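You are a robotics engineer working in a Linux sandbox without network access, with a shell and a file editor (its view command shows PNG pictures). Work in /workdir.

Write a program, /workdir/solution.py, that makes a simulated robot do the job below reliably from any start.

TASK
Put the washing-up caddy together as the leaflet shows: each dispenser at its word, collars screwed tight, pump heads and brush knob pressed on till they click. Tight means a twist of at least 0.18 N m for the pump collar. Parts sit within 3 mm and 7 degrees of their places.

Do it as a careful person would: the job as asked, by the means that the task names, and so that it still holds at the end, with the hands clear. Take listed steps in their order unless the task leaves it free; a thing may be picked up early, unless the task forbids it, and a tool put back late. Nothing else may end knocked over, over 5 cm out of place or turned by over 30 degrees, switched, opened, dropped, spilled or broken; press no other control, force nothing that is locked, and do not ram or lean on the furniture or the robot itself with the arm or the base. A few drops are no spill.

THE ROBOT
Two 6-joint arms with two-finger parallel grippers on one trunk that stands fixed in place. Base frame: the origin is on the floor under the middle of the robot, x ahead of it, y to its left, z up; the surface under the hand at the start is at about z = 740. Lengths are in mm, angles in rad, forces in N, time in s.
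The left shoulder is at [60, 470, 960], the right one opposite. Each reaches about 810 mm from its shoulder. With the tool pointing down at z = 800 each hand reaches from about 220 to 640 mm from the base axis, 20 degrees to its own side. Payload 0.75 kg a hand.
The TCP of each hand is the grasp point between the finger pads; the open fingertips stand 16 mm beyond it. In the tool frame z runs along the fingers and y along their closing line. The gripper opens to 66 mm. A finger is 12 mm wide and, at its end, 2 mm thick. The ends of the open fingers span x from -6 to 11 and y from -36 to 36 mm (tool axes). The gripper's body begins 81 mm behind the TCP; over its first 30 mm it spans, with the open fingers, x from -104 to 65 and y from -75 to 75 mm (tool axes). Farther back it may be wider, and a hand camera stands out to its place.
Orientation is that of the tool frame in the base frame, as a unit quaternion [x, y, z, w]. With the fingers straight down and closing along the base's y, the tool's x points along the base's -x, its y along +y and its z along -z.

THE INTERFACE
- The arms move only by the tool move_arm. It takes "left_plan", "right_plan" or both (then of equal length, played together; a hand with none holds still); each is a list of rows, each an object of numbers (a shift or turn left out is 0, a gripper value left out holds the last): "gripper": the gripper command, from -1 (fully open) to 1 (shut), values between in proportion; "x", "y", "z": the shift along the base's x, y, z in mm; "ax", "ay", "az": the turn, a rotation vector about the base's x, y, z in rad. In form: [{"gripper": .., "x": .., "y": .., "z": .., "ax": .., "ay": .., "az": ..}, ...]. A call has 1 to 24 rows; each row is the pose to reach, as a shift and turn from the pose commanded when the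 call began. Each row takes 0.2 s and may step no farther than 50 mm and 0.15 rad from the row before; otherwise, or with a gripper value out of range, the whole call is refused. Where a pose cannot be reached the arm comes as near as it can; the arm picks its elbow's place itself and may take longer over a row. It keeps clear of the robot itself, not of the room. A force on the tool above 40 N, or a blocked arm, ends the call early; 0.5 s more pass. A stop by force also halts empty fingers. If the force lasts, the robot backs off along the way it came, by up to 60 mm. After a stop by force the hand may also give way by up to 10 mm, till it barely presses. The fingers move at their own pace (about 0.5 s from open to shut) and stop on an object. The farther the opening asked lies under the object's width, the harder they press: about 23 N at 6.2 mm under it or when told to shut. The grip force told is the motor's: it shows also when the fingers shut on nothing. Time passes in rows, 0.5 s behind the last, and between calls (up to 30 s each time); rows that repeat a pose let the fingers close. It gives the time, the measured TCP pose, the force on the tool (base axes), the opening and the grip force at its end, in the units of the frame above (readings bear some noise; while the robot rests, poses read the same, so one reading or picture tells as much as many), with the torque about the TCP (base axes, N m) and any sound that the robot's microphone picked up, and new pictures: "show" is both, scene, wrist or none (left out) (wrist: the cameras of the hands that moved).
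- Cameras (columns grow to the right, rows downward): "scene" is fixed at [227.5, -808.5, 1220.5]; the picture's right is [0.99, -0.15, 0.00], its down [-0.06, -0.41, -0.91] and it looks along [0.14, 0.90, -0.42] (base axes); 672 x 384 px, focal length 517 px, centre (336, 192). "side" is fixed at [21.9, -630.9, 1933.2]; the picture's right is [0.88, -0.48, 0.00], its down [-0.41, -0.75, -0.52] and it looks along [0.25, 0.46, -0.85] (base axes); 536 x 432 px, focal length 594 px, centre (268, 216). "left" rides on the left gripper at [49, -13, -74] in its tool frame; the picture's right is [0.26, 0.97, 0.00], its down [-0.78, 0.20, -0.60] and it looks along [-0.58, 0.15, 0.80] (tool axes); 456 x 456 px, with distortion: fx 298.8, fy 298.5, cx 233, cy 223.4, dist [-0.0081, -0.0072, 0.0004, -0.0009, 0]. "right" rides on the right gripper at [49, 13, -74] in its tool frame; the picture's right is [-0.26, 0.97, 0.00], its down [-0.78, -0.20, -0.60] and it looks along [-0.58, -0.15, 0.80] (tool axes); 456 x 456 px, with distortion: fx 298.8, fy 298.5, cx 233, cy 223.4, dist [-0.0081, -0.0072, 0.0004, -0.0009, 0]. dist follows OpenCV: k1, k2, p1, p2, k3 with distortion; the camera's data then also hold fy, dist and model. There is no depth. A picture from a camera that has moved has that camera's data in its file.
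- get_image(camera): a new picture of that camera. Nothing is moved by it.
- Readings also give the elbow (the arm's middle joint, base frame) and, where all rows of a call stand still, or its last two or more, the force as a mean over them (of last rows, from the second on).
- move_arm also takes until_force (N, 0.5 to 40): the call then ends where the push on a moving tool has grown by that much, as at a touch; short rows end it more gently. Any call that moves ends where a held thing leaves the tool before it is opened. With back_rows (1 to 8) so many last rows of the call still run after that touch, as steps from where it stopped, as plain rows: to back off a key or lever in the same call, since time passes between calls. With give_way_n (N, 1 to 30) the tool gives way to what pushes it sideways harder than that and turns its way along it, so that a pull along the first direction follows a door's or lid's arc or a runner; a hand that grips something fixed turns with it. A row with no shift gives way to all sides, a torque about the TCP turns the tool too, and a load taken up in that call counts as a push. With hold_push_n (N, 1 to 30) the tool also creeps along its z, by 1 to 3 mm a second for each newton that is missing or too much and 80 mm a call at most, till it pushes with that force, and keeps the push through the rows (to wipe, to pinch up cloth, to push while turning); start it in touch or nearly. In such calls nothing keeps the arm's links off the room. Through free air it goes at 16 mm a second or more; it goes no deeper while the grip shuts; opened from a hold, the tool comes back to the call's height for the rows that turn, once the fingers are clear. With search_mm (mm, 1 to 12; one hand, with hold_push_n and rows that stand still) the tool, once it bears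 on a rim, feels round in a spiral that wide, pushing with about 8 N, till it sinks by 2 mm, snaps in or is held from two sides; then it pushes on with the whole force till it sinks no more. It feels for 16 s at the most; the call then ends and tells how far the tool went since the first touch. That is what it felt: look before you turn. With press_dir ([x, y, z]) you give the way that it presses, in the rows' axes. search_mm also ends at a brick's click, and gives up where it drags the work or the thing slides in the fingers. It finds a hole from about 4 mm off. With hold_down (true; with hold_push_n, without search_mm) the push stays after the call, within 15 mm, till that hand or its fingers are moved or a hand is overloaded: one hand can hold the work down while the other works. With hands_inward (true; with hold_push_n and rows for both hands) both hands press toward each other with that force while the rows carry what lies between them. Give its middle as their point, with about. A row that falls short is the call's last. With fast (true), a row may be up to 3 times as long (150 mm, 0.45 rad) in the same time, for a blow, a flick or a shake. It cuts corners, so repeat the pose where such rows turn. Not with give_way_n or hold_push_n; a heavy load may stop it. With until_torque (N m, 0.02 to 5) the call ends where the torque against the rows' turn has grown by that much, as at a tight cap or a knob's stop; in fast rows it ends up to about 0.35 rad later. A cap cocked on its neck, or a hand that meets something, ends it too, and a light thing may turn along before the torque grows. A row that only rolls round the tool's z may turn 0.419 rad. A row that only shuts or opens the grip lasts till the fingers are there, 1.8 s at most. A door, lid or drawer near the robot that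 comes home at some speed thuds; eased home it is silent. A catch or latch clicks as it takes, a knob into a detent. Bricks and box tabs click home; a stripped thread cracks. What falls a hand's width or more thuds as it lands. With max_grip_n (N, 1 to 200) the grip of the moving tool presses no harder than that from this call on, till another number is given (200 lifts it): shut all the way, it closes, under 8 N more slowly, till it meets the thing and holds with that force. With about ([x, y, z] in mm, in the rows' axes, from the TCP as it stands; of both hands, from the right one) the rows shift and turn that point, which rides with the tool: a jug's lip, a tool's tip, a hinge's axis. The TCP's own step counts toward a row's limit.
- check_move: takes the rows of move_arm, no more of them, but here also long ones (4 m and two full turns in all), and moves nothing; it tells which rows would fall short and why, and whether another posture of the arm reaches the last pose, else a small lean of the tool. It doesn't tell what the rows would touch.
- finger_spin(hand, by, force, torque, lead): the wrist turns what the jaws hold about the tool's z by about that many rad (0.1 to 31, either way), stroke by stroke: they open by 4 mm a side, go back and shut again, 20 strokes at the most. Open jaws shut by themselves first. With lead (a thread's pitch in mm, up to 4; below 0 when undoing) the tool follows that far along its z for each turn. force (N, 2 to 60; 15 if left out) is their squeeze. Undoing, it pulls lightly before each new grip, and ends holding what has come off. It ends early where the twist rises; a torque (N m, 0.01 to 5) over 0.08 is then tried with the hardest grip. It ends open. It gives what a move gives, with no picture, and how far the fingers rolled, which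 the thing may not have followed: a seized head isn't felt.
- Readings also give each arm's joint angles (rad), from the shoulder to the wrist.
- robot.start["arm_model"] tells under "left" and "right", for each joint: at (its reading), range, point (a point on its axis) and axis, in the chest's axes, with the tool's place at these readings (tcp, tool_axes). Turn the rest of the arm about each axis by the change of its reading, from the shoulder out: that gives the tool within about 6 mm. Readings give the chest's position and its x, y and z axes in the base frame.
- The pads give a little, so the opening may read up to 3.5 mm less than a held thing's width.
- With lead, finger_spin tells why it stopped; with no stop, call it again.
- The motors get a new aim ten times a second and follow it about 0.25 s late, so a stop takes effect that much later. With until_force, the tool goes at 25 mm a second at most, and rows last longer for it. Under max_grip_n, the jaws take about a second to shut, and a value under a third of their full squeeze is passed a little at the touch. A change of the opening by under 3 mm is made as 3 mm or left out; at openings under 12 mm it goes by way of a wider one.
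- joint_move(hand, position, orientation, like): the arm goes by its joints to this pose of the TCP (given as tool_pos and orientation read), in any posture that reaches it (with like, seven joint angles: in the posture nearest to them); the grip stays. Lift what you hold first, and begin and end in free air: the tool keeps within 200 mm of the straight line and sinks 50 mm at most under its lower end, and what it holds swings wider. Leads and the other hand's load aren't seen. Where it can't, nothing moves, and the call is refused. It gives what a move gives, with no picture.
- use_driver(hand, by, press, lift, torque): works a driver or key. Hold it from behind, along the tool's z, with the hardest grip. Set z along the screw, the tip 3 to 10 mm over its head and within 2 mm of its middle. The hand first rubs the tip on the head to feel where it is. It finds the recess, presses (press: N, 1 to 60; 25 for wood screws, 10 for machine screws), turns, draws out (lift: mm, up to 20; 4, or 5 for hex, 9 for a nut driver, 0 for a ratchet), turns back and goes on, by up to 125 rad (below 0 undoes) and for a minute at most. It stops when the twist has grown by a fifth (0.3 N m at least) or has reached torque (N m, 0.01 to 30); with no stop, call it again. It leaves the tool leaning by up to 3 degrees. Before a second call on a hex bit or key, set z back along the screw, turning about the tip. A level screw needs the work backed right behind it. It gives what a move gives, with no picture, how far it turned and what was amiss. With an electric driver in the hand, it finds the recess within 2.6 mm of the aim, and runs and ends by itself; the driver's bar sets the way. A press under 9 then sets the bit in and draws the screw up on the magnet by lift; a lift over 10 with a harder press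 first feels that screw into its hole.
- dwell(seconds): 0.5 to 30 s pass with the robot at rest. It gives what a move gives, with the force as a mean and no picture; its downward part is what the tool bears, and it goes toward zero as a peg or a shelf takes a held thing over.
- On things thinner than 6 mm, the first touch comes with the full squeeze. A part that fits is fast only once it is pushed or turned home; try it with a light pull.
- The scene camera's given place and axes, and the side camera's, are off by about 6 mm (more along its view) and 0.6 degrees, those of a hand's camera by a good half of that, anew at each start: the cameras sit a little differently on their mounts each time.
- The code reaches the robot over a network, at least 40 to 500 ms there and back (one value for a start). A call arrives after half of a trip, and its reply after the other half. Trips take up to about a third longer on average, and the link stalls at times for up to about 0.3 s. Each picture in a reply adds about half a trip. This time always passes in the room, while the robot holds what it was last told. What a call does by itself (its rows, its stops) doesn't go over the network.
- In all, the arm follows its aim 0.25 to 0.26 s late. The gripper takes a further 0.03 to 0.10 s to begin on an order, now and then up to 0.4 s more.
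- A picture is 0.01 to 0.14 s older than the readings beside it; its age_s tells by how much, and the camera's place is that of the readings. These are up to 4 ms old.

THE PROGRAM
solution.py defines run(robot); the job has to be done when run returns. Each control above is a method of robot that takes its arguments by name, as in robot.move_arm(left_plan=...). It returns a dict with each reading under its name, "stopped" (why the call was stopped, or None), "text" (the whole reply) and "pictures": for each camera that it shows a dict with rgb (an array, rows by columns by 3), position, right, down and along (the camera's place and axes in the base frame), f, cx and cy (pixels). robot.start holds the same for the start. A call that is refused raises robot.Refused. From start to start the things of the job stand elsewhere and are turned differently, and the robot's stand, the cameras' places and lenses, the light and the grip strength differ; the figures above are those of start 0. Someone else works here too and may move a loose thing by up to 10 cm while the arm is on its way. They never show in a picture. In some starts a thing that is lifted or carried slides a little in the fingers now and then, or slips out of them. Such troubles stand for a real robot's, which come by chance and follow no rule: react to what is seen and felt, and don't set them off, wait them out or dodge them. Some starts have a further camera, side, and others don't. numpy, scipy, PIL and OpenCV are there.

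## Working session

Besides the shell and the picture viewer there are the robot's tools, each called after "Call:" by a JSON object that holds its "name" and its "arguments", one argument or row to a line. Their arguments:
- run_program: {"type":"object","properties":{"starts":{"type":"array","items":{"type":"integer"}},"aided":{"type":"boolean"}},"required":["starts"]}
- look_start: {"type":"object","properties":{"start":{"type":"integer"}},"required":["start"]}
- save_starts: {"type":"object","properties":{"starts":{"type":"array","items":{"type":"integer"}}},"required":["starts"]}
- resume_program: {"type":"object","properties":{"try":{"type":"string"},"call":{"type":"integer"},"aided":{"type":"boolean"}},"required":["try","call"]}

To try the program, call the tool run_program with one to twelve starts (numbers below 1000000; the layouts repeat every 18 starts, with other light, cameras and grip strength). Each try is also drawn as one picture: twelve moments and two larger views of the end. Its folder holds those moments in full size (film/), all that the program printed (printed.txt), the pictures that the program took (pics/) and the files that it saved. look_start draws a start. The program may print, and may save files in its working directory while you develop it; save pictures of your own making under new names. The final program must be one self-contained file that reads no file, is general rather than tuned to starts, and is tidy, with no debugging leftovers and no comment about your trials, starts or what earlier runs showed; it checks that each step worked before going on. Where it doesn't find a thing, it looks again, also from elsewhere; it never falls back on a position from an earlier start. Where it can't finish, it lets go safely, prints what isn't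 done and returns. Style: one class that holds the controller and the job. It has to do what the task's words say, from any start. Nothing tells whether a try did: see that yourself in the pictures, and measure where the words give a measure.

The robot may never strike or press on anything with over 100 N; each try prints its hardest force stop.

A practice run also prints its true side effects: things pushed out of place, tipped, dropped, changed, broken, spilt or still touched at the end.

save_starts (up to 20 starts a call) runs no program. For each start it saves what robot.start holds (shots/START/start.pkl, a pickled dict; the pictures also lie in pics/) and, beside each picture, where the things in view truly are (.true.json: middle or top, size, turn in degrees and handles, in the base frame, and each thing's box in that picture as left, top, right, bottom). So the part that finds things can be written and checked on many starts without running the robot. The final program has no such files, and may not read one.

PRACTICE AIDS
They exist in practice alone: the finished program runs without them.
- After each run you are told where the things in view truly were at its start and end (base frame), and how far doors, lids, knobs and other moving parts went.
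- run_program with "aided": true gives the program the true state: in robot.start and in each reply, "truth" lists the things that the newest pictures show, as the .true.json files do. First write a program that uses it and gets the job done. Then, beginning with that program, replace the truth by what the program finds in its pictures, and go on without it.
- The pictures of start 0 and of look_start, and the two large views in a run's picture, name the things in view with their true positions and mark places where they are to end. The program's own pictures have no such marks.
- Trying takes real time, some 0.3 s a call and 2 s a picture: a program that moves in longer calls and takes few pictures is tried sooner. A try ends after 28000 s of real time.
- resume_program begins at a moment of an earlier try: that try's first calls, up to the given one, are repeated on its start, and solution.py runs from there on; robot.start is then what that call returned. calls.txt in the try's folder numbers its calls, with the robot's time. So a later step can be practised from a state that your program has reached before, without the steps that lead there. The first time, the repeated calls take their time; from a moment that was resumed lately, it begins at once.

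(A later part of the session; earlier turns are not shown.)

Call:
{"name": "run_program", "arguments": {
  "starts": [36,37,38,39,40,41,42,43,44,45,46,47],
  "aided": true
}}

```text
start 36: the program ran to its end; ended at 1476 s after 672 calls; force stops 0; side effects: none; picture: runs/032_start36/film.png
truly, at the start (base frame, mm): caddy base middle [502.0, 9.0, 760.0], turned -86.0 degrees; dish soap dispenser middle [417.0, 367.0, 794.0], turned -117.0 degrees; soap pump middle [520.0, -213.0, 819.0], turned -97.0 degrees; hand soap dispenser middle [321.0, 163.0, 794.0], turned -7.0 degrees; soap pump middle [580.0, -220.0, 819.0], turned -97.0 degrees; drain grid middle [622.0, 303.0, 768.0], turned 131.0 degrees; pumice block middle [385.0, 247.0, 767.0], turned 45.0 degrees; laundry soap bar middle [422.0, -279.0, 767.0], turned 87.0 degrees; brush dish middle [384.0, -178.0, 752.0], turned -21.0 degrees; brush head middle [311.0, -288.0, 764.0], turned -139.0 degrees; pump collar middle [409.0, -14.0, 748.0], turned -70.0 degrees; pump head middle [309.0, 3.0, 750.0], turned 125.0 degrees; pump collar middle [355.0, 88.0, 748.0], turned -33.0 degrees; pump head middle [358.0, -108.0, 750.0], turned -72.0 degrees; brush knob middle [604.0, -117.0, 756.0], turned 68.0 degrees; pump block middle [550.0, -217.0, 776.0], turned -97.0 degrees
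truly, at the end (base frame, mm): caddy base middle [502.0, 9.0, 760.0], turned -86.0 degrees; dish soap dispenser middle [495.0, 117.0, 804.0], turned -177.0 degrees; soap pump middle [495.0, 117.0, 827.0], turned 20.0 degrees; hand soap dispenser middle [499.0, 51.0, 804.0], turned 5.0 degrees; soap pump middle [499.0, 51.0, 827.0], turned -29.0 degrees; drain grid middle [505.0, -24.0, 778.0], turned 94.0 degrees; pumice block middle [502.0, -5.0, 783.0], turned -86.0 degrees; laundry soap bar middle [504.0, -44.0, 783.0], turned -86.0 degrees; brush dish middle [510.0, -96.0, 762.0], turned 12.0 degrees; brush head middle [510.0, -96.0, 779.0], turned 166.0 degrees; pump collar middle [499.0, 51.0, 855.0], turned 100.0 degrees; pump head middle [483.0, 116.0, 894.0], turned -87.0 degrees; pump collar middle [495.0, 117.0, 855.0], turned -87.0 degrees; pump head middle [487.0, 51.0, 895.0], turned -87.0 degrees; brush knob middle [510.0, -96.0, 807.0], turned 89.0 degrees; plate hoop middle [480.0, -645.0, 793.0], turned -90.0 degrees
The caddy is put together.

start 37: the program ran to its end; ended at 1303 s after 646 calls; force stops 0; side effects: none; picture: runs/032_start37/film.png
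truly, at the start (base frame, mm): caddy base middle [433.0, 110.0, 760.0], turned -90.0 degrees; dish soap dispenser middle [408.0, 480.0, 794.0], turned -128.0 degrees; soap pump middle [475.0, -186.0, 819.0], turned -85.0 degrees; hand soap dispenser middle [349.0, 366.0, 794.0], turned 68.0 degrees; soap pump middle [535.0, -180.0, 819.0], turned -85.0 degrees; drain grid middle [566.0, 195.0, 768.0], turned -85.0 degrees; pumice block middle [348.0, 108.0, 767.0], turned 3.0 degrees; laundry soap bar middle [547.0, -89.0, 767.0], turned -111.0 degrees; brush dish middle [302.0, -85.0, 752.0], turned -47.0 degrees; brush head middle [290.0, -174.0, 764.0], turned -172.0 degrees; pump collar middle [277.0, 317.0, 748.0], turned -32.0 degrees; pump head middle [287.0, 105.0, 750.0], turned 3.0 degrees; pump collar middle [276.0, 210.0, 748.0], turned 179.0 degrees; pump head middle [332.0, -10.0, 750.0], turned -114.0 degrees; brush knob middle [527.0, 38.0, 756.0], turned 69.0 degrees; pump block middle [505.0, -183.0, 776.0], turned -85.0 degrees
truly, at the end (base frame, mm): caddy base middle [433.0, 110.0, 760.0], turned -90.0 degrees; dish soap dispenser middle [434.0, 218.0, 804.0], turned 179.0 degrees; soap pump middle [434.0, 152.0, 827.0], turned -157.0 degrees; hand soap dispenser middle [433.0, 152.0, 804.0], turned -1.0 degrees; soap pump middle [434.0, 218.0, 827.0], turned 3.0 degrees; drain grid middle [434.0, 77.0, 778.0], turned 90.0 degrees; pumice block middle [435.0, 96.0, 783.0], turned -91.0 degrees; laundry soap bar middle [433.0, 57.0, 783.0], turned -90.0 degrees; brush dish middle [433.0, 4.0, 762.0], turned -77.0 degrees; brush head middle [433.0, 5.0, 779.0], turned 123.0 degrees; pump collar middle [433.0, 152.0, 855.0], turned 150.0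 degrees; pump head middle [422.0, 152.0, 895.0], turned -92.0 degrees; pump collar middle [434.0, 218.0, 855.0], turned 1.0 degrees; pump head middle [422.0, 218.0, 895.0], turned -91.0 degrees; brush knob middle [433.0, 5.0, 807.0], turned 130.0 degrees; filter spout middle [496.0, 576.0, 812.0], turned -90.0 degrees
The caddy is put together.

start 38: the program ran to its end; ended at 1534 s after 650 calls; force stops 3, the hardest at 53 N; side effects: none; picture: runs/032_start38/film.png
truly, at the start (base frame, mm): caddy base middle [550.0, 278.0, 760.0], turned 89.0 degrees; dish soap dispenser middle [451.0, 337.0, 794.0], turned -103.0 degrees; soap pump middle [455.0, -170.0, 819.0], turned -97.0 degrees; hand soap dispenser middle [401.0, 238.0, 794.0], turned -108.0 degrees; soap pump middle [514.0, -178.0, 819.0], turned -97.0 degrees; drain grid middle [320.0, 337.0, 768.0], turned 122.0 degrees; pumice block middle [346.0, 145.0, 767.0], turned 135.0 degrees; laundry soap bar middle [432.0, -20.0, 767.0], turned -99.0 degrees; brush dish middle [292.0, -47.0, 752.0], turned -166.0 degrees; brush head middle [290.0, -232.0, 764.0], turned 124.0 degrees; pump collar middle [450.0, 157.0, 748.0], turned -117.0 degrees; pump head middle [291.0, 38.0, 750.0], turned -79.0 degrees; pump collar middle [385.0, 71.0, 748.0], turned -140.0 degrees; pump head middle [495.0, -99.0, 750.0], turned -46.0 degrees; brush knob middle [482.0, 71.0, 756.0], turned 148.0 degrees; filter spout middle [496.0, 526.0, 812.0], turned -90.0 degrees
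truly, at the end (base frame, mm): caddy base middle [550.0, 278.0, 760.0], turned 90.0 degrees; dish soap dispenser middle [549.0, 169.0, 804.0], turned -91.0 degrees; soap pump middle [549.0, 170.0, 827.0], turned -9.0 degrees; hand soap dispenser middle [549.0, 236.0, 804.0], turned 89.0 degrees; soap pump middle [549.0, 236.0, 827.0], turned 29.0 degrees; drain grid middle [551.0, 311.0, 778.0], turned -90.0 degrees; pumice block middle [217.0, 47.0, 752.0], turned 17.0 degrees; laundry soap bar middle [432.0, -20.0, 767.0], turned -99.0 degrees; brush dish middle [292.0, -47.0, 752.0], turned -166.0 degrees; brush head middle [290.0, -232.0, 764.0], turned 124.0 degrees; pump collar middle [549.0, 169.0, 855.0], turned 47.0 degrees; pump head middle [561.0, 169.0, 895.0], turned 88.0 degrees; pump collar middle [549.0, 236.0, 855.0], turned 57.0 degrees; pump head middle [561.0, 235.0, 894.0], turned 89.0 degrees; brush knob middle [482.0, 71.0, 756.0], turned 148.0 degrees; filter spout middle [492.0, 527.0, 811.0], turned -91.0 degrees
Gave up: the pumice is nowhere to be seen
Not in place: pumice, soap, dish, brush, knob

start 39: the program ran to its end; ended at 1115 s after 611 calls; force stops 0; side effects: none; picture: runs/032_start39/film.png
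truly, at the start (base frame, mm): caddy base middle [483.0, -90.0, 760.0], turned -90.0 degrees; dish soap dispenser middle [565.0, 224.0, 794.0], turned 16.0 degrees; soap pump middle [446.0, -374.0, 819.0], turned -73.0 degrees; hand soap dispenser middle [594.0, 131.0, 794.0], turned 32.0 degrees; soap pump middle [503.0, -356.0, 819.0], turned -73.0 degrees; drain grid middle [349.0, 170.0, 768.0], turned -163.0 degrees; pumice block middle [615.0, -71.0, 767.0], turned -158.0 degrees; laundry soap bar middle [597.0, -308.0, 767.0], turned 67.0 degrees; brush dish middle [326.0, -244.0, 752.0], turned -126.0 degrees; brush head middle [353.0, -367.0, 764.0], turned 85.0 degrees; pump collar middle [369.0, 26.0, 748.0], turned 18.0 degrees; pump head middle [388.0, -98.0, 750.0], turned -48.0 degrees; pump collar middle [329.0, -63.0, 748.0], turned -18.0 degrees; pump head middle [300.0, -121.0, 750.0], turned -75.0 degrees; brush knob middle [595.0, -219.0, 756.0], turned 102.0 degrees; pump block middle [474.0, -365.0, 776.0], turned -73.0 degrees
truly, at the end (base frame, mm): caddy base middle [483.0, -90.0, 760.0], turned -90.0 degrees; dish soap dispenser middle [483.0, 18.0, 804.0], turned 0.0 degrees; soap pump middle [483.0, -48.0, 827.0], turned -80.0 degrees; hand soap dispenser middle [483.0, -48.0, 804.0], turned 0.0 degrees; soap pump middle [483.0, 18.0, 827.0], turned -124.0 degrees; drain grid middle [484.0, -123.0, 778.0], turned -90.0 degrees; pumice block middle [483.0, -105.0, 783.0], turned 90.0 degrees; laundry soap bar middle [482.0, -143.0, 783.0], turned 90.0 degrees; brush dish middle [484.0, -196.0, 762.0], turned -95.0 degrees; brush head middle [485.0, -196.0, 779.0], turned 131.0 degrees; pump collar middle [483.0, -48.0, 855.0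], turned 170.0 degrees; pump head middle [471.0, 18.0, 894.0], turned -90.0 degrees; pump collar middle [483.0, 18.0, 855.0], turned 162.0 degrees; pump head middle [471.0, -48.0, 894.0], turned -91.0 degrees; brush knob middle [485.0, -196.0, 807.0], turned 120.0 degrees; inlet elbow middle [465.0, 457.0, 767.0], turned -90.0 degrees
The caddy is put together.

start 40: the program ran to its end; ended at 1357 s after 751 calls; force stops 0; side effects: none; picture: runs/032_start40/film.png
truly, at the start (base frame, mm): caddy base middle [518.0, -28.0, 760.0], turned -94.0 degrees; dish soap dispenser middle [503.0, 295.0, 794.0], turned 21.0 degrees; soap pump middle [494.0, -334.0, 819.0], turned -87.0 degrees; hand soap dispenser middle [490.0, 209.0, 794.0], turned 178.0 degrees; soap pump middle [554.0, -330.0, 819.0], turned -87.0 degrees; drain grid middle [337.0, 263.0, 768.0], turned -87.0 degrees; pumice block middle [408.0, 175.0, 767.0], turned -120.0 degrees; laundry soap bar middle [638.0, -339.0, 767.0], turned -158.0 degrees; brush dish middle [419.0, -222.0, 752.0], turned 109.0 degrees; brush head middle [389.0, -303.0, 764.0], turned -22.0 degrees; pump collar middle [380.0, 42.0, 748.0], turned 18.0 degrees; pump head middle [425.0, -119.0, 750.0], turned -165.0 degrees; pump collar middle [363.0, -37.0, 748.0], turned 89.0 degrees; pump head middle [303.0, -179.0, 750.0], turned 93.0 degrees; brush knob middle [538.0, -215.0, 756.0], turned 136.0 degrees; pump block middle [524.0, -332.0, 776.0], turned -87.0 degrees
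truly, at the end (base frame, mm): caddy base middle [518.0, -28.0, 760.0], turned -94.0 degrees; dish soap dispenser middle [525.0, 79.0, 804.0], turned -4.0 degrees; soap pump middle [521.0, 14.0, 827.0], turned 12.0 degrees; hand soap dispenser middle [521.0, 14.0, 804.0], turned 176.0 degrees; soap pump middle [525.0, 80.0, 827.0], turned -136.0 degrees; drain grid middle [517.0, -61.0, 778.0], turned -94.0 degrees; pumice block middle [518.0, -42.0, 783.0], turned 87.0 degrees; laundry soap bar middle [514.0, -82.0, 783.0], turned -94.0 degrees; brush dish middle [512.0, -133.0, 762.0], turned 149.0 degrees; brush head middle [512.0, -134.0, 779.0], turned 3.0 degrees; pump collar middle [521.0, 14.0, 855.0], turned 136.0 degrees; pump head middle [513.0, 81.0, 895.0], turned -95.0 degrees; pump collar middle [525.0, 79.0, 855.0], turned -79.0 degrees; pump head middle [509.0, 15.0, 894.0], turned -94.0 degrees; brush knob middle [512.0, -134.0, 807.0], turned 146.0 degrees; plate hoop middle [480.0, -695.0, 793.0], turned -90.0 degrees
The caddy is put together.

start 41: the program ran to its end; ended at 1206 s after 617 calls; force stops 0; side effects: none; picture: runs/032_start41/film.png
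truly, at the start (base frame, mm): caddy base middle [429.0, -59.0, 760.0], turned 83.0 degrees; dish soap dispenser middle [361.0, 150.0, 794.0], turned -79.0 degrees; soap pump middle [421.0, -263.0, 819.0], turned -112.0 degrees; hand soap dispenser middle [549.0, 149.0, 794.0], turned 152.0 degrees; soap pump middle [477.0, -286.0, 819.0], turned -112.0 degrees; drain grid middle [432.0, 311.0, 768.0], turned -35.0 degrees; pumice block middle [592.0, 240.0, 767.0], turned 150.0 degrees; laundry soap bar middle [560.0, -91.0, 767.0], turned -26.0 degrees; brush dish middle [284.0, -318.0, 752.0], turned 44.0 degrees; brush head middle [371.0, -368.0, 764.0], turned 12.0 degrees; pump collar middle [301.0, 70.0, 748.0], turned 10.0 degrees; pump head middle [297.0, -86.0, 750.0], turned 107.0 degrees; pump collar middle [296.0, 13.0, 748.0], turned -100.0 degrees; pump head middle [297.0, -174.0, 750.0], turned 60.0 degrees; brush knob middle [549.0, -205.0, 756.0], turned -176.0 degrees; pump block middle [449.0, -274.0, 776.0], turned -112.0 degrees
truly, at the end (base frame, mm): caddy base middle [429.0, -59.0, 760.0], turned 83.0 degrees; dish soap dispenser middle [416.0, -167.0, 804.0], turned 174.0 degrees; soap pump middle [416.0, -166.0, 827.0], turned -100.0 degrees; hand soap dispenser middle [424.0, -101.0, 804.0], turned 173.0 degrees; soap pump middle [424.0, -101.0, 827.0], turned -78.0 degrees; drain grid middle [433.0, -26.0, 778.0], turned -97.0 degrees; pumice block middle [429.0, -44.0, 783.0], turned 84.0 degrees; laundry soap bar middle [434.0, -7.0, 783.0], turned -97.0 degrees; brush dish middle [441.0, 47.0, 762.0], turned 51.0 degrees; brush head middle [442.0, 47.0, 779.0], turned -25.0 degrees; pump collar middle [416.0, -167.0, 855.0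], turned 156.0 degrees; pump head middle [435.0, -102.0, 895.0], turned 82.0 degrees; pump collar middle [424.0, -101.0, 855.0], turned 44.0 degrees; pump head middle [427.0, -168.0, 895.0], turned 83.0 degrees; brush knob middle [442.0, 47.0, 807.0], turned -109.0 degrees; filter spout middle [496.0, 426.0, 812.0], turned -90.0 degrees
The caddy is put together.

start 42: the program ran to its end; ended at 1486 s after 719 calls; force stops 0; side effects: none; picture: runs/032_start42/film.png
truly, at the start (base frame, mm): caddy base middle [466.0, -67.0, 760.0], turned -88.0 degrees; dish soap dispenser middle [384.0, 206.0, 794.0], turned 56.0 degrees; soap pump middle [562.0, -275.0, 819.0], turned -105.0 degrees; hand soap dispenser middle [466.0, 178.0, 794.0], turned -102.0 degrees; soap pump middle [620.0, -290.0, 819.0], turned -105.0 degrees; drain grid middle [612.0, 112.0, 768.0], turned -61.0 degrees; pumice block middle [517.0, 261.0, 767.0], turned 25.0 degrees; laundry soap bar middle [593.0, 7.0, 767.0], turned 19.0 degrees; brush dish middle [581.0, -86.0, 752.0], turned 31.0 degrees; brush head middle [335.0, -309.0, 764.0], turned 44.0 degrees; pump collar middle [376.0, -37.0, 748.0], turned -148.0 degrees; pump head middle [374.0, -99.0, 750.0], turned -126.0 degrees; pump collar middle [303.0, -35.0, 748.0], turned 115.0 degrees; pump head middle [379.0, -242.0, 750.0], turned 104.0 degrees; brush knob middle [563.0, -181.0, 756.0], turned 147.0 degrees; link tube middle [409.0, 371.0, 771.0], turned -90.0 degrees
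truly, at the end (base frame, mm): caddy base middle [466.0, -67.0, 760.0], turned -88.0 degrees; dish soap dispenser middle [462.0, 41.0, 804.0], turned 92.0 degrees; soap pump middle [462.0, 41.0, 827.0], turned -25.0 degrees; hand soap dispenser middle [464.0, -25.0, 804.0], turned -87.0 degrees; soap pump middle [464.0, -25.0, 827.0], turned -77.0 degrees; drain grid middle [467.0, -100.0, 778.0], turned 92.0 degrees; pumice block middle [467.0, -81.0, 783.0], turned 93.0 degrees; laundry soap bar middle [468.0, -119.0, 783.0], turned -87.0 degrees; brush dish middle [470.0, -173.0, 762.0], turned 77.0 degrees; brush head middle [471.0, -172.0, 779.0], turned 116.0 degrees; pump collar middle [462.0, 41.0, 855.0], turned 8.0 degrees; pump head middle [452.0, -25.0, 894.0], turned -88.0 degrees; pump collar middle [464.0, -25.0, 855.0], turned -44.0 degrees; pump head middle [450.0, 41.0, 895.0], turned -88.0 degrees; brush knob middle [471.0, -172.0, 807.0], turned 118.0 degrees; inlet elbow middle [465.0, 457.0, 767.0], turned -90.0 degrees
The caddy is put together.

start 43: the program ran to its end; ended at 1932 s after 1008 calls; force stops 0; side effects: none; picture: runs/032_start43/film.png
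truly, at the start (base frame, mm): caddy base middle [466.0, 0.0, 760.0], turned -91.0 degrees; dish soap dispenser middle [565.0, 309.0, 794.0], turned 156.0 degrees; soap pump middle [511.0, -200.0, 819.0], turned -93.0 degrees; hand soap dispenser middle [440.0, 242.0, 794.0], turned -108.0 degrees; soap pump middle [570.0, -204.0, 819.0], turned -93.0 degrees; drain grid middle [345.0, 222.0, 768.0], turned 12.0 degrees; pumice block middle [566.0, 123.0, 767.0], turned 179.0 degrees; laundry soap bar middle [419.0, -285.0, 767.0], turned 26.0 degrees; brush dish middle [357.0, -145.0, 752.0], turned -69.0 degrees; brush head middle [338.0, -226.0, 764.0], turned 103.0 degrees; pump collar middle [325.0, 121.0, 748.0], turned -176.0 degrees; pump head middle [362.0, -23.0, 750.0], turned -82.0 degrees; pump collar middle [296.0, -6.0, 748.0], turned -103.0 degrees; pump head middle [352.0, -77.0, 750.0], turned -88.0 degrees; brush knob middle [569.0, -71.0, 756.0], turned 100.0 degrees; pump block middle [540.0, -202.0, 776.0], turned -93.0 degrees
truly, at the end (base frame, mm): caddy base middle [466.0, 0.0, 760.0], turned -91.0 degrees; dish soap dispenser middle [470.0, 108.0, 804.0], turned 179.0 degrees; soap pump middle [470.0, 108.0, 827.0], turned -152.0 degrees; hand soap dispenser middle [468.0, 42.0, 804.0], turned -91.0 degrees; soap pump middle [468.0, 42.0, 827.0], turned -110.0 degrees; drain grid middle [466.0, -35.0, 778.0], turned 89.0 degrees; pumice block middle [468.0, -16.0, 783.0], turned -86.0 degrees; laundry soap bar middle [363.0, -197.0, 767.0], turned 44.0 degrees; brush dish middle [464.0, -106.0, 762.0], turned -41.0 degrees; brush head middle [465.0, -106.0, 779.0], turned 115.0 degrees; pump collar middle [468.0, 42.0, 855.0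], turned -68.0 degrees; pump head middle [456.0, 43.0, 895.0], turned -92.0 degrees; pump collar middle [470.0, 108.0, 855.0], turned 96.0 degrees; pump head middle [458.0, 108.0, 895.0], turned -92.0 degrees; brush knob middle [465.0, -106.0, 807.0], turned 111.0 degrees; plate hoop middle [480.0, -645.0, 793.0], turned -90.0 degrees
Gave up: no free way
Not in place: grid, soap

start 44: the program ran to its end; ended at 1486 s after 739 calls; force stops 0; side effects: none; picture: runs/032_start44/film.png
truly, at the start (base frame, mm): caddy base middle [484.0, 16.0, 760.0], turned -88.0 degrees; dish soap dispenser middle [370.0, 258.0, 794.0], turned -60.0 degrees; soap pump middle [441.0, -242.0, 819.0], turned -76.0 degrees; hand soap dispenser middle [463.0, 219.0, 794.0], turned 4.0 degrees; soap pump middle [499.0, -227.0, 819.0], turned -76.0 degrees; drain grid middle [604.0, 331.0, 768.0], turned 171.0 degrees; pumice block middle [570.0, 242.0, 767.0], turned 128.0 degrees; laundry soap bar middle [605.0, 68.0, 767.0], turned 113.0 degrees; brush dish middle [374.0, -337.0, 752.0], turned 156.0 degrees; brush head middle [331.0, -190.0, 764.0], turned 121.0 degrees; pump collar middle [336.0, 104.0, 748.0], turned 140.0 degrees; pump head middle [392.0, -87.0, 750.0], turned 23.0 degrees; pump collar middle [365.0, 46.0, 748.0], turned -91.0 degrees; pump head middle [454.0, -159.0, 750.0], turned -76.0 degrees; brush knob middle [601.0, -86.0, 756.0], turned 145.0 degrees; pump block middle [470.0, -234.0, 776.0], turned -76.0 degrees
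truly, at the end (base frame, mm): caddy base middle [484.0, 15.0, 760.0], turned -88.0 degrees; dish soap dispenser middle [481.0, 123.0, 804.0], turned -87.0 degrees; soap pump middle [483.0, 57.0, 827.0], turned -155.0 degrees; hand soap dispenser middle [483.0, 57.0, 804.0], turned 1.0 degrees; soap pump middle [481.0, 123.0, 827.0], turned -120.0 degrees; drain grid middle [486.0, -18.0, 778.0], turned -88.0 degrees; pumice block middle [485.0, 1.0, 783.0], turned -88.0 degrees; laundry soap bar middle [485.0, -40.0, 783.0], turned 92.0 degrees; brush dish middle [489.0, -90.0, 762.0], turned 159.0 degrees; brush head middle [489.0, -89.0, 779.0], turned 108.0 degrees; pump collar middle [481.0, 123.0, 855.0], turned -48.0 degrees; pump head middle [469.0, 123.0, 894.0], turned -89.0 degrees; pump collar middle [483.0, 57.0, 855.0], turned 46.0 degrees; pump head middle [471.0, 57.0, 894.0], turned -90.0 degrees; brush knob middle [489.0, -89.0, 807.0], turned 178.0 degrees; plate hoop middle [480.0, -645.0, 793.0], turned -90.0 degrees
The caddy is put together.

start 45: the program ran to its end; ended at 1203 s after 673 calls; force stops 0; side effects: none; picture: runs/032_start45/film.png
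truly, at the start (base frame, mm): caddy base middle [500.0, 12.0, 760.0], turned -98.0 degrees; dish soap dispenser middle [479.0, 322.0, 794.0], turned -156.0 degrees; soap pump middle [498.0, -234.0, 819.0], turned -119.0 degrees; hand soap dispenser middle [608.0, 141.0, 794.0], turned -86.0 degrees; soap pump middle [551.0, -263.0, 819.0], turned -119.0 degrees; drain grid middle [353.0, 360.0, 768.0], turned -83.0 degrees; pumice block middle [521.0, 212.0, 767.0], turned -108.0 degrees; laundry soap bar middle [628.0, -136.0, 767.0], turned 86.0 degrees; brush dish middle [374.0, -148.0, 752.0], turned 116.0 degrees; brush head middle [368.0, -256.0, 764.0], turned -94.0 degrees; pump collar middle [345.0, 138.0, 748.0], turned -144.0 degrees; pump head middle [334.0, -10.0, 750.0], turned -89.0 degrees; pump collar middle [376.0, 73.0, 748.0], turned -60.0 degrees; pump head middle [309.0, -69.0, 750.0], turned 102.0 degrees; brush knob middle [625.0, 25.0, 756.0], turned 46.0 degrees; link tube middle [409.0, 472.0, 771.0], turned -90.0 degrees
truly, at the end (base frame, mm): caddy base middle [500.0, 12.0, 760.0], turned -98.0 degrees; dish soap dispenser middle [516.0, 120.0, 804.0], turned 172.0 degrees; soap pump middle [516.0, 120.0, 827.0], turned -20.0 degrees; hand soap dispenser middle [506.0, 54.0, 804.0], turned -98.0 degrees; soap pump middle [506.0, 54.0, 827.0], turned -162.0 degrees; drain grid middle [496.0, -21.0, 778.0], turned 82.0 degrees; pumice block middle [498.0, -1.0, 783.0], turned -99.0 degrees; laundry soap bar middle [492.0, -40.0, 783.0], turned 82.0 degrees; brush dish middle [486.0, -92.0, 762.0], turned 139.0 degrees; brush head middle [487.0, -92.0, 779.0], turned -86.0 degrees; pump collar middle [516.0, 120.0, 855.0], turned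 105.0 degrees; pump head middle [504.0, 122.0, 895.0], turned -99.0 degrees; pump collar middle [506.0, 54.0, 855.0], turned -174.0 degrees; pump head middle [494.0, 56.0, 895.0], turned -99.0 degrees; brush knob middle [487.0, -92.0, 807.0], turned 67.0 degrees; plate hoop middle [480.0, -645.0, 793.0], turned -90.0 degrees
The caddy is put together.

start 46: the program ran to its end; ended at 1652 s after 774 calls; force stops 0; side effects: none; picture: runs/032_start46/film.png
truly, at the start (base frame, mm): caddy base middle [493.0, 7.0, 760.0], turned 80.0 degrees; dish soap dispenser middle [565.0, 403.0, 794.0], turned -67.0 degrees; soap pump middle [501.0, -234.0, 819.0], turned -88.0 degrees; hand soap dispenser middle [485.0, 352.0, 794.0], turned -94.0 degrees; soap pump middle [561.0, -232.0, 819.0], turned -88.0 degrees; drain grid middle [329.0, 319.0, 768.0], turned -121.0 degrees; pumice block middle [557.0, 311.0, 767.0], turned -168.0 degrees; laundry soap bar middle [614.0, -121.0, 767.0], turned 58.0 degrees; brush dish middle [367.0, -150.0, 752.0], turned 26.0 degrees; brush head middle [346.0, -243.0, 764.0], turned 15.0 degrees; pump collar middle [318.0, 186.0, 748.0], turned -67.0 degrees; pump head middle [383.0, 83.0, 750.0], turned -124.0 degrees; pump collar middle [383.0, 185.0, 748.0], turned -74.0 degrees; pump head middle [343.0, -64.0, 750.0], turned 43.0 degrees; brush knob middle [615.0, -23.0, 756.0], turned 30.0 degrees; link tube middle [409.0, 521.0, 771.0], turned -90.0 degrees
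truly, at the end (base frame, mm): caddy base middle [493.0, 7.0, 760.0], turned 80.0 degrees; dish soap dispenser middle [476.0, -99.0, 804.0], turned -100.0 degrees; soap pump middle [486.0, -35.0, 827.0], turned -77.0 degrees; hand soap dispenser middle [487.0, -35.0, 804.0], turned 170.0 degrees; soap pump middle [475.0, -99.0, 827.0], turned -87.0 degrees; drain grid middle [499.0, 40.0, 778.0], turned 80.0 degrees; pumice block middle [495.0, 21.0, 783.0], turned -100.0 degrees; laundry soap bar middle [502.0, 60.0, 783.0], turned -99.0 degrees; brush dish middle [511.0, 111.0, 762.0], turned 2.0 degrees; brush head middle [512.0, 111.0, 779.0], turned 16.0 degrees; pump collar middle [487.0, -35.0, 855.0], turned 1.0 degrees; pump head middle [487.0, -102.0, 895.0], turned 79.0 degrees; pump collar middle [476.0, -99.0, 855.0], turned 70.0 degrees; pump head middle [498.0, -37.0, 895.0], turned 79.0 degrees; brush knob middle [512.0, 111.0, 807.0], turned 20.0 degrees; plate hoop middle [480.0, -595.0, 793.0], turned -90.0 degrees
The caddy is put together.

start 47: the program ran to its end; ended at 1576 s after 748 calls; force stops 0; side effects: none; picture: runs/032_start47/film.png
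truly, at the start (base frame, mm): caddy base middle [483.0, -90.0, 760.0], turned -90.0 degrees; dish soap dispenser middle [407.0, 152.0, 794.0], turned 14.0 degrees; soap pump middle [490.0, -360.0, 819.0], turned -71.0 degrees; hand soap dispenser middle [503.0, 104.0, 794.0], turned -89.0 degrees; soap pump middle [547.0, -341.0, 819.0], turned -71.0 degrees; drain grid middle [598.0, 51.0, 768.0], turned -117.0 degrees; pumice block middle [538.0, 235.0, 767.0], turned -21.0 degrees; laundry soap bar middle [632.0, -64.0, 767.0], turned -169.0 degrees; brush dish middle [319.0, -281.0, 752.0], turned 175.0 degrees; brush head middle [405.0, -304.0, 764.0], turned -32.0 degrees; pump collar middle [390.0, 36.0, 748.0], turned -7.0 degrees; pump head middle [339.0, -104.0, 750.0], turned -45.0 degrees; pump collar middle [368.0, -38.0, 748.0], turned -131.0 degrees; pump head middle [309.0, -192.0, 750.0], turned -169.0 degrees; brush knob middle [625.0, -172.0, 756.0], turned 11.0 degrees; link tube middle [409.0, 371.0, 771.0], turned -90.0 degrees
truly, at the end (base frame, mm): caddy base middle [483.0, -90.0, 760.0], turned -90.0 degrees; dish soap dispenser middle [483.0, 17.0, 804.0], turned 0.0 degrees; soap pump middle [484.0, -48.0, 827.0], turned -60.0 degrees; hand soap dispenser middle [483.0, -48.0, 804.0], turned -91.0 degrees; soap pump middle [482.0, 17.0, 827.0], turned 36.0 degrees; drain grid middle [483.0, -123.0, 778.0], turned -90.0 degrees; pumice block middle [481.0, -104.0, 783.0], turned -89.0 degrees; laundry soap bar middle [483.0, -143.0, 783.0], turned 90.0 degrees; brush dish middle [484.0, -196.0, 762.0], turned -140.0 degrees; brush head middle [485.0, -195.0, 779.0], turned 42.0 degrees; pump collar middle [483.0, -48.0, 855.0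], turned 157.0 degrees; pump head middle [472.0, -47.0, 894.0], turned -92.0 degrees; pump collar middle [483.0, 17.0, 855.0], turned 63.0 degrees; pump head middle [471.0, 18.0, 895.0], turned -90.0 degrees; brush knob middle [485.0, -195.0, 807.0], turned -11.0 degrees; plate hoop middle [480.0, -745.0, 793.0], turned -90.0 degrees
The caddy is put together.
```

```bash
cd /workdir; grep -n "MISHAP\|GAVE\|trials" runs/032_*/log.txt | cut -c10-220; grep -c centred runs/032_*/log.txt | cut -c10- | tr '\n' ' '
```

```text
start36/log.txt:221:MISHAP the first collar does not go down
start36/log.txt:261:MISHAP the first collar does not go down
start38/log.txt:72:MISHAP stopped in row 5 (left hand): the held thing left the tool; the commanded pose is now the measured one
start38/log.txt:78:  trials HANDS dispenser [(0.66, 226, 89), (0.66, 224, 89), (0.66, 224, 89), (0.56, 182, 89), (0.55, 181, 89)] [416.35 306.58 765.72]
start38/log.txt:84:  trials HANDS dispenser [(0.67, 244, 90), (0.67, 244, 90), (0.66, 241, 89), (0.59, 197, 90), (0.59, 197, 90)] [416.04 306.79 765.93]
start38/log.txt:90:MISHAP stopped in row 5 (left hand): the force on the tool passed its limit at 49 N (the readings are from after the stop); the commanded pose is now the measured one
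start38/log.txt:95:MISHAP stopped in row 4 (left hand): the force on the tool passed its limit at 53 N (the readings are from after the stop); the commanded pose is now the measured one
start38/log.txt:100:MISHAP stopped in row 4 (left hand): the force on the tool passed its limit at 50 N (the readings are from after the stop); the commanded pose is now the measured one
start38/log.txt:566:MISHAP stopped in row 8 (left hand): the held thing left the tool; the commanded pose is now the measured one
start38/log.txt:572:  trials pumice [(0.23, 6, 90), (0.21, 4, 90), (0.21, 3, 90), (0.17, -3, 0), (0.18, -3, 90)] [245.78  63.72 775.  ]
start38/log.txt:588:  trials pumice [(0.15, -2, 89), (0.14, -3, 93), (0.15, -3, 90), (0.1, -4, 0), (0.13, -4, 90)] [204.44 163.17 751.97]
start38/log.txt:589:  trials pumice [(0.14, -19, 91), (0.13, -22, 0), (0.11, -29, 93), (0.11, -31, 0), (0.11, -31, 4)] [501.48 224.55 874.74]
start38/log.txt:590:  trials pumice [(0.17, -4, 0), (0.17, -4, 2), (0.16, -6, 90), (0.12, -8, 90), (0.12, -9, 0)] [426.   -18.   820.52]
start38/log.txt:591:  trials pumice [(0.19, 1, 90), (0.17, -3, 5), (0.17, -4, 0), (0.16, -6, 88), (0.16, -6, 90)] [572.   75.  752.5]
start38/log.txt:592:  trials pumice [(0.16, -3, 90), (0.15, -4, 90), (0.15, -5, 90), (0.14, -5, 90), (0.14, -5, 91)] [336. 474. 775.]
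start38/log.txt:593:  trials pumice [(0.14, -12, 90), (0.1, -12, 90), (0.1, -12, 90), (0.08, -13, 0), (0.04, -14, 0)] [518.   288.   818.25]
start38/log.txt:594:  trials pumice [(0.15, -6, 90), (0.14, -9, 90), (0.11, -13, 90), (0.11, -13, 90), (0.11, -14, 90)] [574.   213.   916.68]
start38/log.txt:595:  trials pumice [(0.24, 11, 6), (0.24, 9, 0), (0.23, 8, 8), (0.22, 5, 90), (0.22, 5, 90)] [592.   111.   851.34]
start38/log.txt:596:  trials pumice [(0.21, 6, 88), (0.16, -5, 90), (0.17, -6, 0), (0.16, -8, 90), (0.14, -9, 90)] [ 356.22 -263.16  754.36]
start38/log.txt:597:  trials pumice [(0.16, -5, 93), (0.16, -6, 9), (0.16, -7, 7), (0.15, -9, 7), (0.13, -9, 87)] [ 596.67 -176.47  881.79]
start38/log.txt:598:  trials pumice [(0.15, -3, 0), (0.12, -5, 90), (0.11, -6, 90), (0.09, -6, 91), (0.03, -8, 0)] [760.  348.  766.9]
start38/log.txt:599:  trials pumice [(0.12, -16, 90), (0.11, -22, 90), (0.09, -25, 90), (0.09, -27, 0), (0.09, -28, 90)] [ 514.   -153.    846.96]
start38/log.txt:600:  trials pumice [(0.17, -4, 89), (0.16, -7, 86), (0.16, -8, 89), (0.15, -8, 90), (0.15, -8, 90)] [ 360.49 -326.56  751.2 ]
start38/log.txt:601:  trials pumice [(0.2, 2, 92), (0.19, 1, 91), (0.18, 0, 90), (0.18, -2, 88), (0.16, -6, 90)] [ 467.35 -327.17  752.27]
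start38/log.txt:602:  trials pumice [(0.21, 5, 88), (0.21, 4, 89), (0.19, 0, 92), (0.18, -1, 85), (0.15, -7, 87)] [ 573.42 -327.96  750.52]
start38/log.txt:608:  trials pumice [(0.2, 9, 63), (0.21, 8, 76), (0.22, 8, 90), (0.2, 7, 86), (0.21, 4, 86)] [589.77 145.15 924.64]
start38/log.txt:615:  trials pumice [(0.23, 12, 15), (0.2, 4, 33), (0.2, 3, 0), (0.2, 1, 90), (0.19, 0, 90)] [ 341.22 -281.16  774.38]
start38/log.txt:622:  trials pumice [(0.2, 3, 90), (0.2, 2, 90), (0.19, 1, 90), (0.19, 0, 90), (0.19, 0, 90)] [ 630.42 -285.96  775.  ]
start38/log.txt:638:  trials pumice [(0.14, -1, 89), (0.13, -4, 90), (0.13, -4, 91), (0.13, -5, 90), (0.12, -5, 86)] [204.   126.31 772.81]
start38/log.txt:639:  trials pumice [(0.14, -20, 87), (0.13, -21, 93), (0.13, -22, 93), (0.12, -26, 3), (0.11, -27, 89)] [467.03 171.11 754.72]
start38/log.txt:640:  trials pumice [(0.16, 0, 92), (0.15, -6, 90), (0.16, -6, 90), (0.12, -9, 0), (0.12, -10, 90)] [233.06  31.19 775.27]
start38/log.txt:641:  trials pumice [(0.19, 0, 90), (0.16, -5, 0), (0.16, -7, 0), (0.13, -8, 90), (0.12, -10, 90)] [572.   75.  752.5]
start38/log.txt:642:  trials pumice [(0.15, -5, 90), (0.07, -6, 0), (0.06, -7, 0), (0.13, -8, 90), (0.13, -8, 90)] [333. 477. 775.]
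start38/log.txt:643:  trials pumice [(0.14, -11, 89), (0.11, -13, 90), (0.1, -14, 90), (0.03, -14, 0), (0.06, -14, 0)] [518.03 289.78 815.29]
start38/log.txt:644:  trials pumice [(0.17, -3, 90), (0.15, -7, 83), (0.14, -10, 93), (0.13, -13, 90), (0.14, -15, 90)] [511.   180.   910.86]
start38/log.txt:645:  trials pumice [(0.29, 10, 88), (0.2, 2, 89), (0.16, 1, 90), (0.19, 0, 90), (0.0, 0, 90)] [604.27 -62.36 964.9 ]
start38/log.txt:646:  trials pumice [(0.17, -4, 90), (0.16, -5, 0), (0.16, -6, 88), (0.16, -7, 90), (0.14, -12, 0)] [ 270.07 -231.61  800.41]
start38/log.txt:647:  trials pumice [(0.19, 1, 0), (0.19, 1, 79), (0.18, 0, 0), (0.18, -3, 90), (0.18, -4, 1)] [ 573.02 -133.06  766.9 ]
start38/log.txt:648:  trials pumice [(0.14, -3, 90), (0.09, -4, 90), (0.08, -5, 90), (0.08, -7, 0), (0.1, -7, 90)] [727. 264. 775.]
start38/log.txt:649:  trials pumice [(0.14, -8, 93), (0.12, -10, 90), (0.13, -11, 90), (0.14, -11, 90), (0.11, -14, 0)] [ 596.21 -305.62  749.37]
start38/log.txt:650:  trials pumice [(0.18, -2, 92), (0.18, -3, 90), (0.17, -4, 91), (0.14, -13, 88), (0.12, -15, 89)] [ 328.93 -328.17  751.16]
start38/log.txt:651:  trials pumice [(0.26, 14, 91), (0.2, 2, 87), (0.18, -2, 94), (0.15, -7, 90), (0.15, -8, 91)] [ 572.84 -327.25  752.71]
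start38/log.txt:652:  trials pumice [(0.25, 13, 92), (0.23, 8, 93), (0.21, 4, 92), (0.17, -4, 93), (0.16, -6, 92)] [ 573.79 -327.58  751.7 ]
start38/log.txt:658:  trials pumice [(0.21, 4, 74), (0.21, 4, 71), (0.19, 2, 71), (0.15, -13, 0), (0.13, -15, 90)] [607.86 -94.41 975.81]
start38/log.txt:665:  trials pumice [(0.19, 0, 93), (0.19, 0, 0), (0.19, 0, 90), (0.19, -1, 90), (0.19, -1, 0)] [ 663.72 -338.45  750.06]
start38/log.txt:672:  trials pumice [(0.2, 2, 90), (0.19, 0, 92), (0.19, 0, 90), (0.18, -2, 90), (0.18, -3, 92)] [ 654.79 -288.58  775.  ]
start38/log.txt:674:MISHAP the pumice is nowhere to be seen
start38/log.txt:675:GAVE UP the pumice is nowhere to be seen
start40/log.txt:701:MISHAP the soap has slid too far in the fingers
start41/log.txt:407:MISHAP the first head is not where it was
start41/log.txt:413:  trials first head [(0.64, 83, 0), (0.64, 81, 0), (0.63, 81, 0), (0.4, 37, 0), (0.38, 35, 0)] [ 313.06 -258.47  749.99]
start41/log.txt:419:  trials first head [(0.66, 85, 0), (0.66, 84, 0), (0.65, 83, 0), (0.35, 28, 0), (0.35, 27, 0)] [ 312.96 -258.66  749.99]
start42/log.txt:690:MISHAP stopped in row 8 (right hand): the held thing left the tool; the commanded pose is now the measured one
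start42/log.txt:696:  trials brush [(0.56, 258, 0), (0.36, 83, 161), (0.32, 56, 148), (0.33, 56, 157), (0.32, 56, 142)] [ 422.67 -254.99  764.06]
start42/log.txt:702:  trials brush [(0.54, 228, 0), (0.33, 55, 145), (0.33, 54, 145), (0.31, 52, 143), (0.29, 51, 143)] [ 422.85 -255.09  764.06]
start42/log.txt:707:MISHAP the brush is not where it was
start42/log.txt:713:  trials brush [(0.49, 166, 0), (0.34, 52, 161), (0.33, 44, 159), (0.31, 44, 161), (0.32, 42, 157)] [ 335.91 -221.29  764.05]
start42/log.txt:719:  trials brush [(0.51, 218, 0), (0.32, 51, 146), (0.3, 51, 160), (0.29, 50, 160), (0.28, 47, 143)] [ 335.97 -221.13  764.01]
start43/log.txt:1004:MISHAP the pumice does not go in
start43/log.txt:1065:MISHAP the pumice does not go in
start43/log.txt:1126:MISHAP the pumice does not go in
start43/log.txt:1187:MISHAP the pumice does not go in
start43/log.txt:1196:  trials pumice [(0.25, 16, 36), (0.19, 0, 0), (0.17, -6, 37), (0.11, -24, 89), (0.06, -31, 72)] [ 391.38 -160.15  768.74]
start43/log.txt:1212:  trials pumice [(0.13, -6, 88), (0.15, -9, 0), (0.11, -10, 91), (0.09, -11, 91), (0.03, -15, 90)] [ 228.18 -207.93  753.47]
start43/log.txt:1213:  trials pumice [(0.16, -8, 89), (0.16, -12, 90), (0.12, -21, 90), (0.12, -22, 0), (0.1, -23, 0)] [ 547.34 -149.81  825.05]
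start43/log.txt:1214:  trials pumice [(0.16, -6, 89), (0.15, -7, 88), (0.15, -8, 89), (0.15, -9, 89), (0.15, -10, 92)] [ 298.92 -370.89  752.79]
start43/log.txt:1215:  trials pumice [(0.17, -1, 90), (0.16, -5, 0), (0.17, -6, 90), (0.16, -7, 90), (0.16, -9, 90)] [ 273. -123.  775.]
start43/log.txt:1216:  trials pumice [(0.21, 4, 89), (0.19, 1, 89), (0.19, 1, 90), (0.19, 0, 89), (0.19, 0, 86)] [ 538.81 -376.97  752.78]
start43/log.txt:1217:  trials pumice [(0.29, 13, 1), (0.21, 4, 88), (0.21, 3, 0), (0.19, 1, 90), (0.18, 0, 0)] [463.78 -10.64 783.61]
start43/log.txt:1218:  trials pumice [(0.0, 0, 0), (0.0, 0, 0), (0.12, -9, 90), (0.12, -9, 90), (0.11, -12, 90)] [ 634.   -183.   1030.43]
start43/log.txt:1219:  trials pumice [(0.23, 7, 92), (0.18, 0, 90), (0.17, -1, 87), (0.17, -2, 89), (0.12, -7, 90)] [ 683.82 -367.64  752.08]
start43/log.txt:1220:  trials pumice [(0.22, 6, 90), (0.0, 0, 90), (0.0, 0, 90), (0.0, 0, 90), (0.0, 0, 90)] [ 613.  -102.   752.5]
start43/log.txt:1221:  trials pumice [(0.25, 7, 88), (0.24, 7, 90), (0.22, 4, 90), (0.21, 3, 88), (0.2, 3, 91)] [218.23 154.42 756.23]
start43/log.txt:1222:  trials pumice [(0.17, -6, 92), (0.17, -10, 0), (0.16, -10, 90), (0.15, -11, 90), (0.15, -12, 0)] [435.31  74.39 898.18]
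start43/log.txt:1223:  trials pumice [(0.13, -10, 90), (0.11, -15, 90), (0.08, -23, 90), (0.09, -25, 90), (0.09, -25, 90)] [616.   174.   818.38]
start43/log.txt:1224:  trials pumice [(0.26, 8, 89), (0.21, 3, 91), (0.2, 2, 89), (0.19, 1, 90), (0.19, 1, 90)] [214.68 263.38 748.04]
start43/log.txt:1225:  trials pumice [(0.12, -10, 89), (0.12, -11, 0), (0.11, -13, 0), (0.1, -13, 90), (0.1, -14, 0)] [388.15 459.09 775.93]
start43/log.txt:1226:  trials pumice [(0.22, 5, 90), (0.2, 2, 90), (0.19, 1, 90), (0.18, 0, 90), (0.18, 0, 90)] [601. 483. 775.]
start43/log.txt:1232:  trials pumice [(0.39, 41, 0), (0.26, 24, 0), (0.25, 22, 90), (0.25, 20, 0), (0.24, 16, 10)] [463.75  -9.88 782.98]
start43/log.txt:1327:MISHAP there is no way to take the soap
start43/log.txt:1329:MISHAP there is no way to take the soap
start43/log.txt:1331:MISHAP there is no way to take the soap
start43/log.txt:1333:MISHAP there is no way to take the soap
start43/log.txt:1335:MISHAP there is no way to take the soap
start43/log.txt:1337:MISHAP there is no way to take the soap
start43/log.txt:1339:MISHAP there is no way to take the soap
start43/log.txt:1341:MISHAP there is no way to take the soap
start43/log.txt:1342:MISHAP there is no way to take the soap
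start43/log.txt:1343:MISHAP no free way
start43/log.txt:1344:MISHAP no free way
start43/log.txt:1345:MISHAP no free way
start43/log.txt:1346:MISHAP no free way
start43/log.txt:1347:MISHAP no free way
start43/log.txt:1348:MISHAP no free way
start43/log.txt:1349:MISHAP no free way
start43/log.txt:1350:GAVE UP no free way
start44/log.txt:434:MISHAP the first head is not where it was
start44/log.txt:440:  trials first head [(0.66, 78, 0), (0.66, 78, 0), (0.66, 77, 0), (0.65, 75, 0), (0.36, 28, 0)] [369.05 -13.5  750.  ]
start44/log.txt:446:  trials first head [(0.63, 77, 0), (0.62, 77, 0), (0.62, 76, 0), (0.62, 76, 0), (0.38, 32, 0)] [368.79 -12.75 750.01]
start45/log.txt:50:MISHAP the knob is not where it was
start45/log.txt:56:  trials knob [(0.53, 117, 0), (0.53, 117, 0), (0.53, 115, 0), (0.52, 114, 0), (0.52, 113, 0)] [608.04  95.7  754.45]
start45/log.txt:62:  trials knob [(0.49, 99, 0), (0.04, -45, 0), (0.04, -60, 0)] [607.37  95.1  755.94]
start46/log.txt:68:MISHAP stopped in row 5 (left hand): the held thing left the tool; the commanded pose is now the measured one
start46/log.txt:74:  trials DISH dispenser [(0.49, 167, 0), (0.48, 161, 0), (0.48, 161, 0), (0.48, 161, 0), (0.47, 158, 0)] [558.22 411.59 793.99]
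start46/log.txt:243:MISHAP the first collar is not where it was
start46/log.txt:249:  trials first collar [(0.42, 69, 0), (0.16, -5, 0), (0.1, -25, 0)] [297.81 -29.93 748.5 ]
start46/log.txt:255:  trials first collar [(0.48, 93, 0), (0.21, 3, 0), (0.03, -45, 0)] [297.29 -29.06 748.5 ]
start47/log.txt:614:MISHAP stopped in row 12 (right hand): the held thing left the tool; the commanded pose is now the measured one
start47/log.txt:620:  trials soap [(0.63, 103, 90), (0.62, 101, 90), (0.61, 99, 91), (0.32, 34, 95), (0.28, 27, 89)] [ 575.69 -157.68  751.23]
start47/log.txt:626:  trials soap [(0.65, 140, 91), (0.59, 121, 87), (0.36, 57, 93), (0.31, 42, 90), (0.29, 35, 93)] [ 575.16 -158.18  751.49]
start47/log.txt:729:MISHAP stopped in row 11 (right hand): the held thing left the tool; the commanded pose is now the measured one
start47/log.txt:735:  trials brush [(0.44, 186, 0), (0.44, 182, 0), (0.43, 182, 0), (0.44, 181, 0), (0.43, 177, 0)] [ 468.01 -212.57  798.64]
start36/log.txt:2 start37/log.txt:5 start38/log.txt:0 start39/log.txt:2 start40/log.txt:3 start41/log.txt:2 start42/log.txt:2 start43/log.txt:3 start44/log.txt:4 start45/log.txt:2 start46/log.txt:2 start47/log.txt:2 
```

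```bash
cd /workdir && sed -n 186,300p runs/032_start36/log.txt | grep -v "see base\|see DISH" | cut -c1-150
```

```text
  off [-0.58  0.51 -3.88 -0.33  0.04  0.45]
 snap 163 left
  see first collar [0.74] [169] [ 0.03 -0.06 -0.16 -0.15 -0.14  0.14]
  see first pump [0.66] [55] [-0.13  0.    0.57 -0.01  0.02 -0.01]
  off [ 0.33 -0.64 -0.78 -0.17 -0.27 -0.22]
  entered 0 [-0.3  -0.49 -5.07  0.37  0.38 -0.31]
 snap 166 left
  see first collar [0.76] [160] [ 0.08 -0.06 -0.22 -0.01 -0.05 -0.08]
  see first pump [0.56 0.5  0.64] [95] [-2.42 -3.49 10.86  0.35 -2.09  0.01]
  off [  4.14  -1.85 -12.07   2.28   0.4    0.28]
 snap 168 left
  see first collar [0.73] [160] [-0.28  0.16 -1.2  -0.03 -0.02  0.07]
  see first pump [0.39 0.51 0.53] [72] [-0.72 -0.68  1.28  0.18 -0.14 -0.  ]
  off [ 0.12 -0.28 -4.27  0.08  0.35 -0.13]
 snap 171 left
  see first collar [0.75] [159] [-0.02 -0.03 -0.57  0.01  0.02 -0.08]
  see first pump [0.42 0.5  0.54] [83] [-0.62 -1.42  2.71 -0.62 -0.29  0.01]
  off [ 0.32 -0.54 -4.88  0.54 -0.31  0.08]
  entered 0 [-0.49 -1.05 -0.82  0.1   0.51  0.18]
  entered 0 [-1.34 -0.21 -6.6   0.56  1.    0.17]
  seated [ 2.88 -2.2   7.2  -0.72 -0.77 -0.3 ]
 snap 179 left
  see first collar [0.33 0.59 0.74] [132] [  3.24  -2.7    1.04 -12.15 -13.75  -0.21]
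  see first pump [0.27 0.4  0.4 ] [126] [-0.7  -1.12  1.04  0.2  -0.06 -0.  ]
  seen [  6.76  -5.66   7.35 -12.91 -14.37  -0.49]
MISHAP the first collar does not go down
  easiest 0.651204521709654
 snap 183 left
  see first collar [0.72] [187] [ 0.38 -0.43 -0.25 -1.13 -0.79  0.6 ]
  see first pump [0.31 0.73] [33] [ 2.72  2.23  0.4  -0.02  0.06 -0.01]
 snap 185 left
  see first collar [0.73] [187] [ 0.13 -0.14 -0.12 -0.28 -0.21 -0.06]
  see first pump [0.57 0.61] [32] [-0.04 -0.04 -0.68 -0.14  0.38  0.01]
  off [ 1.28 -0.15  0.72 -0.27  0.22 -0.09]
  entered 0 [ 0.37 -0.22 -5.31  0.03 -0.39 -0.01]
 snap 191 left
  see first collar [0.74] [187] [-0.   -0.05  0.03 -0.07  0.02 -0.05]
  see first pump [0.51 0.58 0.64] [43] [ 1.21  0.12  2.5  -0.27  0.43  0.01]
  off [ 1.22  0.46 -3.36  0.1   0.48 -0.08]
 snap 193 left
  see first collar [0.71] [187] [ 0.03 -0.03 -0.05  0.02 -0.14  0.22]
  see first pump [0.33 0.33 0.47] [45] [ 0.76 -1.15  3.64 -0.49  1.22  0.01]
  off [-0.73 -1.29 -1.66  0.09  1.64  0.19]
 snap 196 left
  see first collar [0.72] [186] [-0.02  0.   -0.03  0.04 -0.    0.13]
  see first pump [0.38 0.43 0.46] [42] [ 0.81  0.95  0.84  0.19 -0.26  0.01]
  off [ 0.36 -0.67 -0.65  0.02 -0.07  0.13]
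  entered 0 [ 0.83 -0.24 -8.25  0.43 -1.26  0.12]
  seated [-2.57 -0.92 14.88 -0.22  1.62 -0.05]
 snap 202 left
  see first collar [0.73] [169] [ 0.02  0.01  0.02 -0.08 -0.11  0.12]
  see first pump [0.44 0.45 0.46] [63] [ 0.82  0.16 -1.26 -0.57  0.95 -0.02]
  seen [-1.67 -0.5  18.33 -0.5   2.79 -0.18]
MISHAP the first collar does not go down
  easiest 0.8489056166376809
 snap 206 left
  see first collar [0.71] [185] [ 0.03  0.02 -0.05  0.03 -0.09 -0.05]
  see first pump [0.72] [20] [ 0.07  0.42 -0.01 -0.07  0.13 -0.02]
 snap 208 left
  see first collar [0.71] [186] [-0.02  0.01 -0.03  0.08  0.06  0.04]
  see first pump [0.47 0.46 0.49] [22] [-0.46 -0.1   0.15  0.24 -0.79  0.06]
  off [-0.43  0.7   1.32 -0.38 -0.97  0.14]
  entered 0 [ 0.18 -0.42 -2.87 -0.57 -1.66  0.11]
  entered 0 [ 1.08  0.34 -7.88 -0.41 -2.26  0.17]
 snap 213 left
  see first collar [0.73] [187] [-0.06  0.03  0.07  0.08  0.2  -0.03]
  see first pump [0.47 0.42 0.39] [41] [-0.25 -0.23  0.14 -0.01 -0.11  0.05]
  off [ 0.42  0.09  0.68  0.03 -0.01 -0.3 ]
  entered 0 [-0.99 -0.06 -1.08  0.1  -0.08 -0.12]
  entered 0 [ 1.14 -0.05 -7.27  0.18 -1.   -0.16]
  seated [-0.46  0.58  0.51  0.13  0.03  0.06]
 snap 218 left
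  see first collar [0.74] [148] [ 0.01 -0.02  0.03 -0.15 -0.13 -0.  ]
  see first pump [0.69] [86] [0.63 0.04 0.1  0.12 0.18 0.02]
  seen [ 0.09  0.31  0.4   0.18 -0.01 -0.26]
 snap 221 left
  see first pump [0.73] [71] [-0.69 -0.11  0.13  0.19 -0.39 -0.01]
  see first collar [0.68] [129] [-0.36 -0.   -2.18  0.08 -0.51  0.01]
  in place? first collar [-0.2  -0.29 -1.64 -0.09 -0.53 -0.26]
 snap 224 left
  see first pump [0.63] [52] [-0.18 -0.19  0.1   0.16 -0.16  0.02]
```

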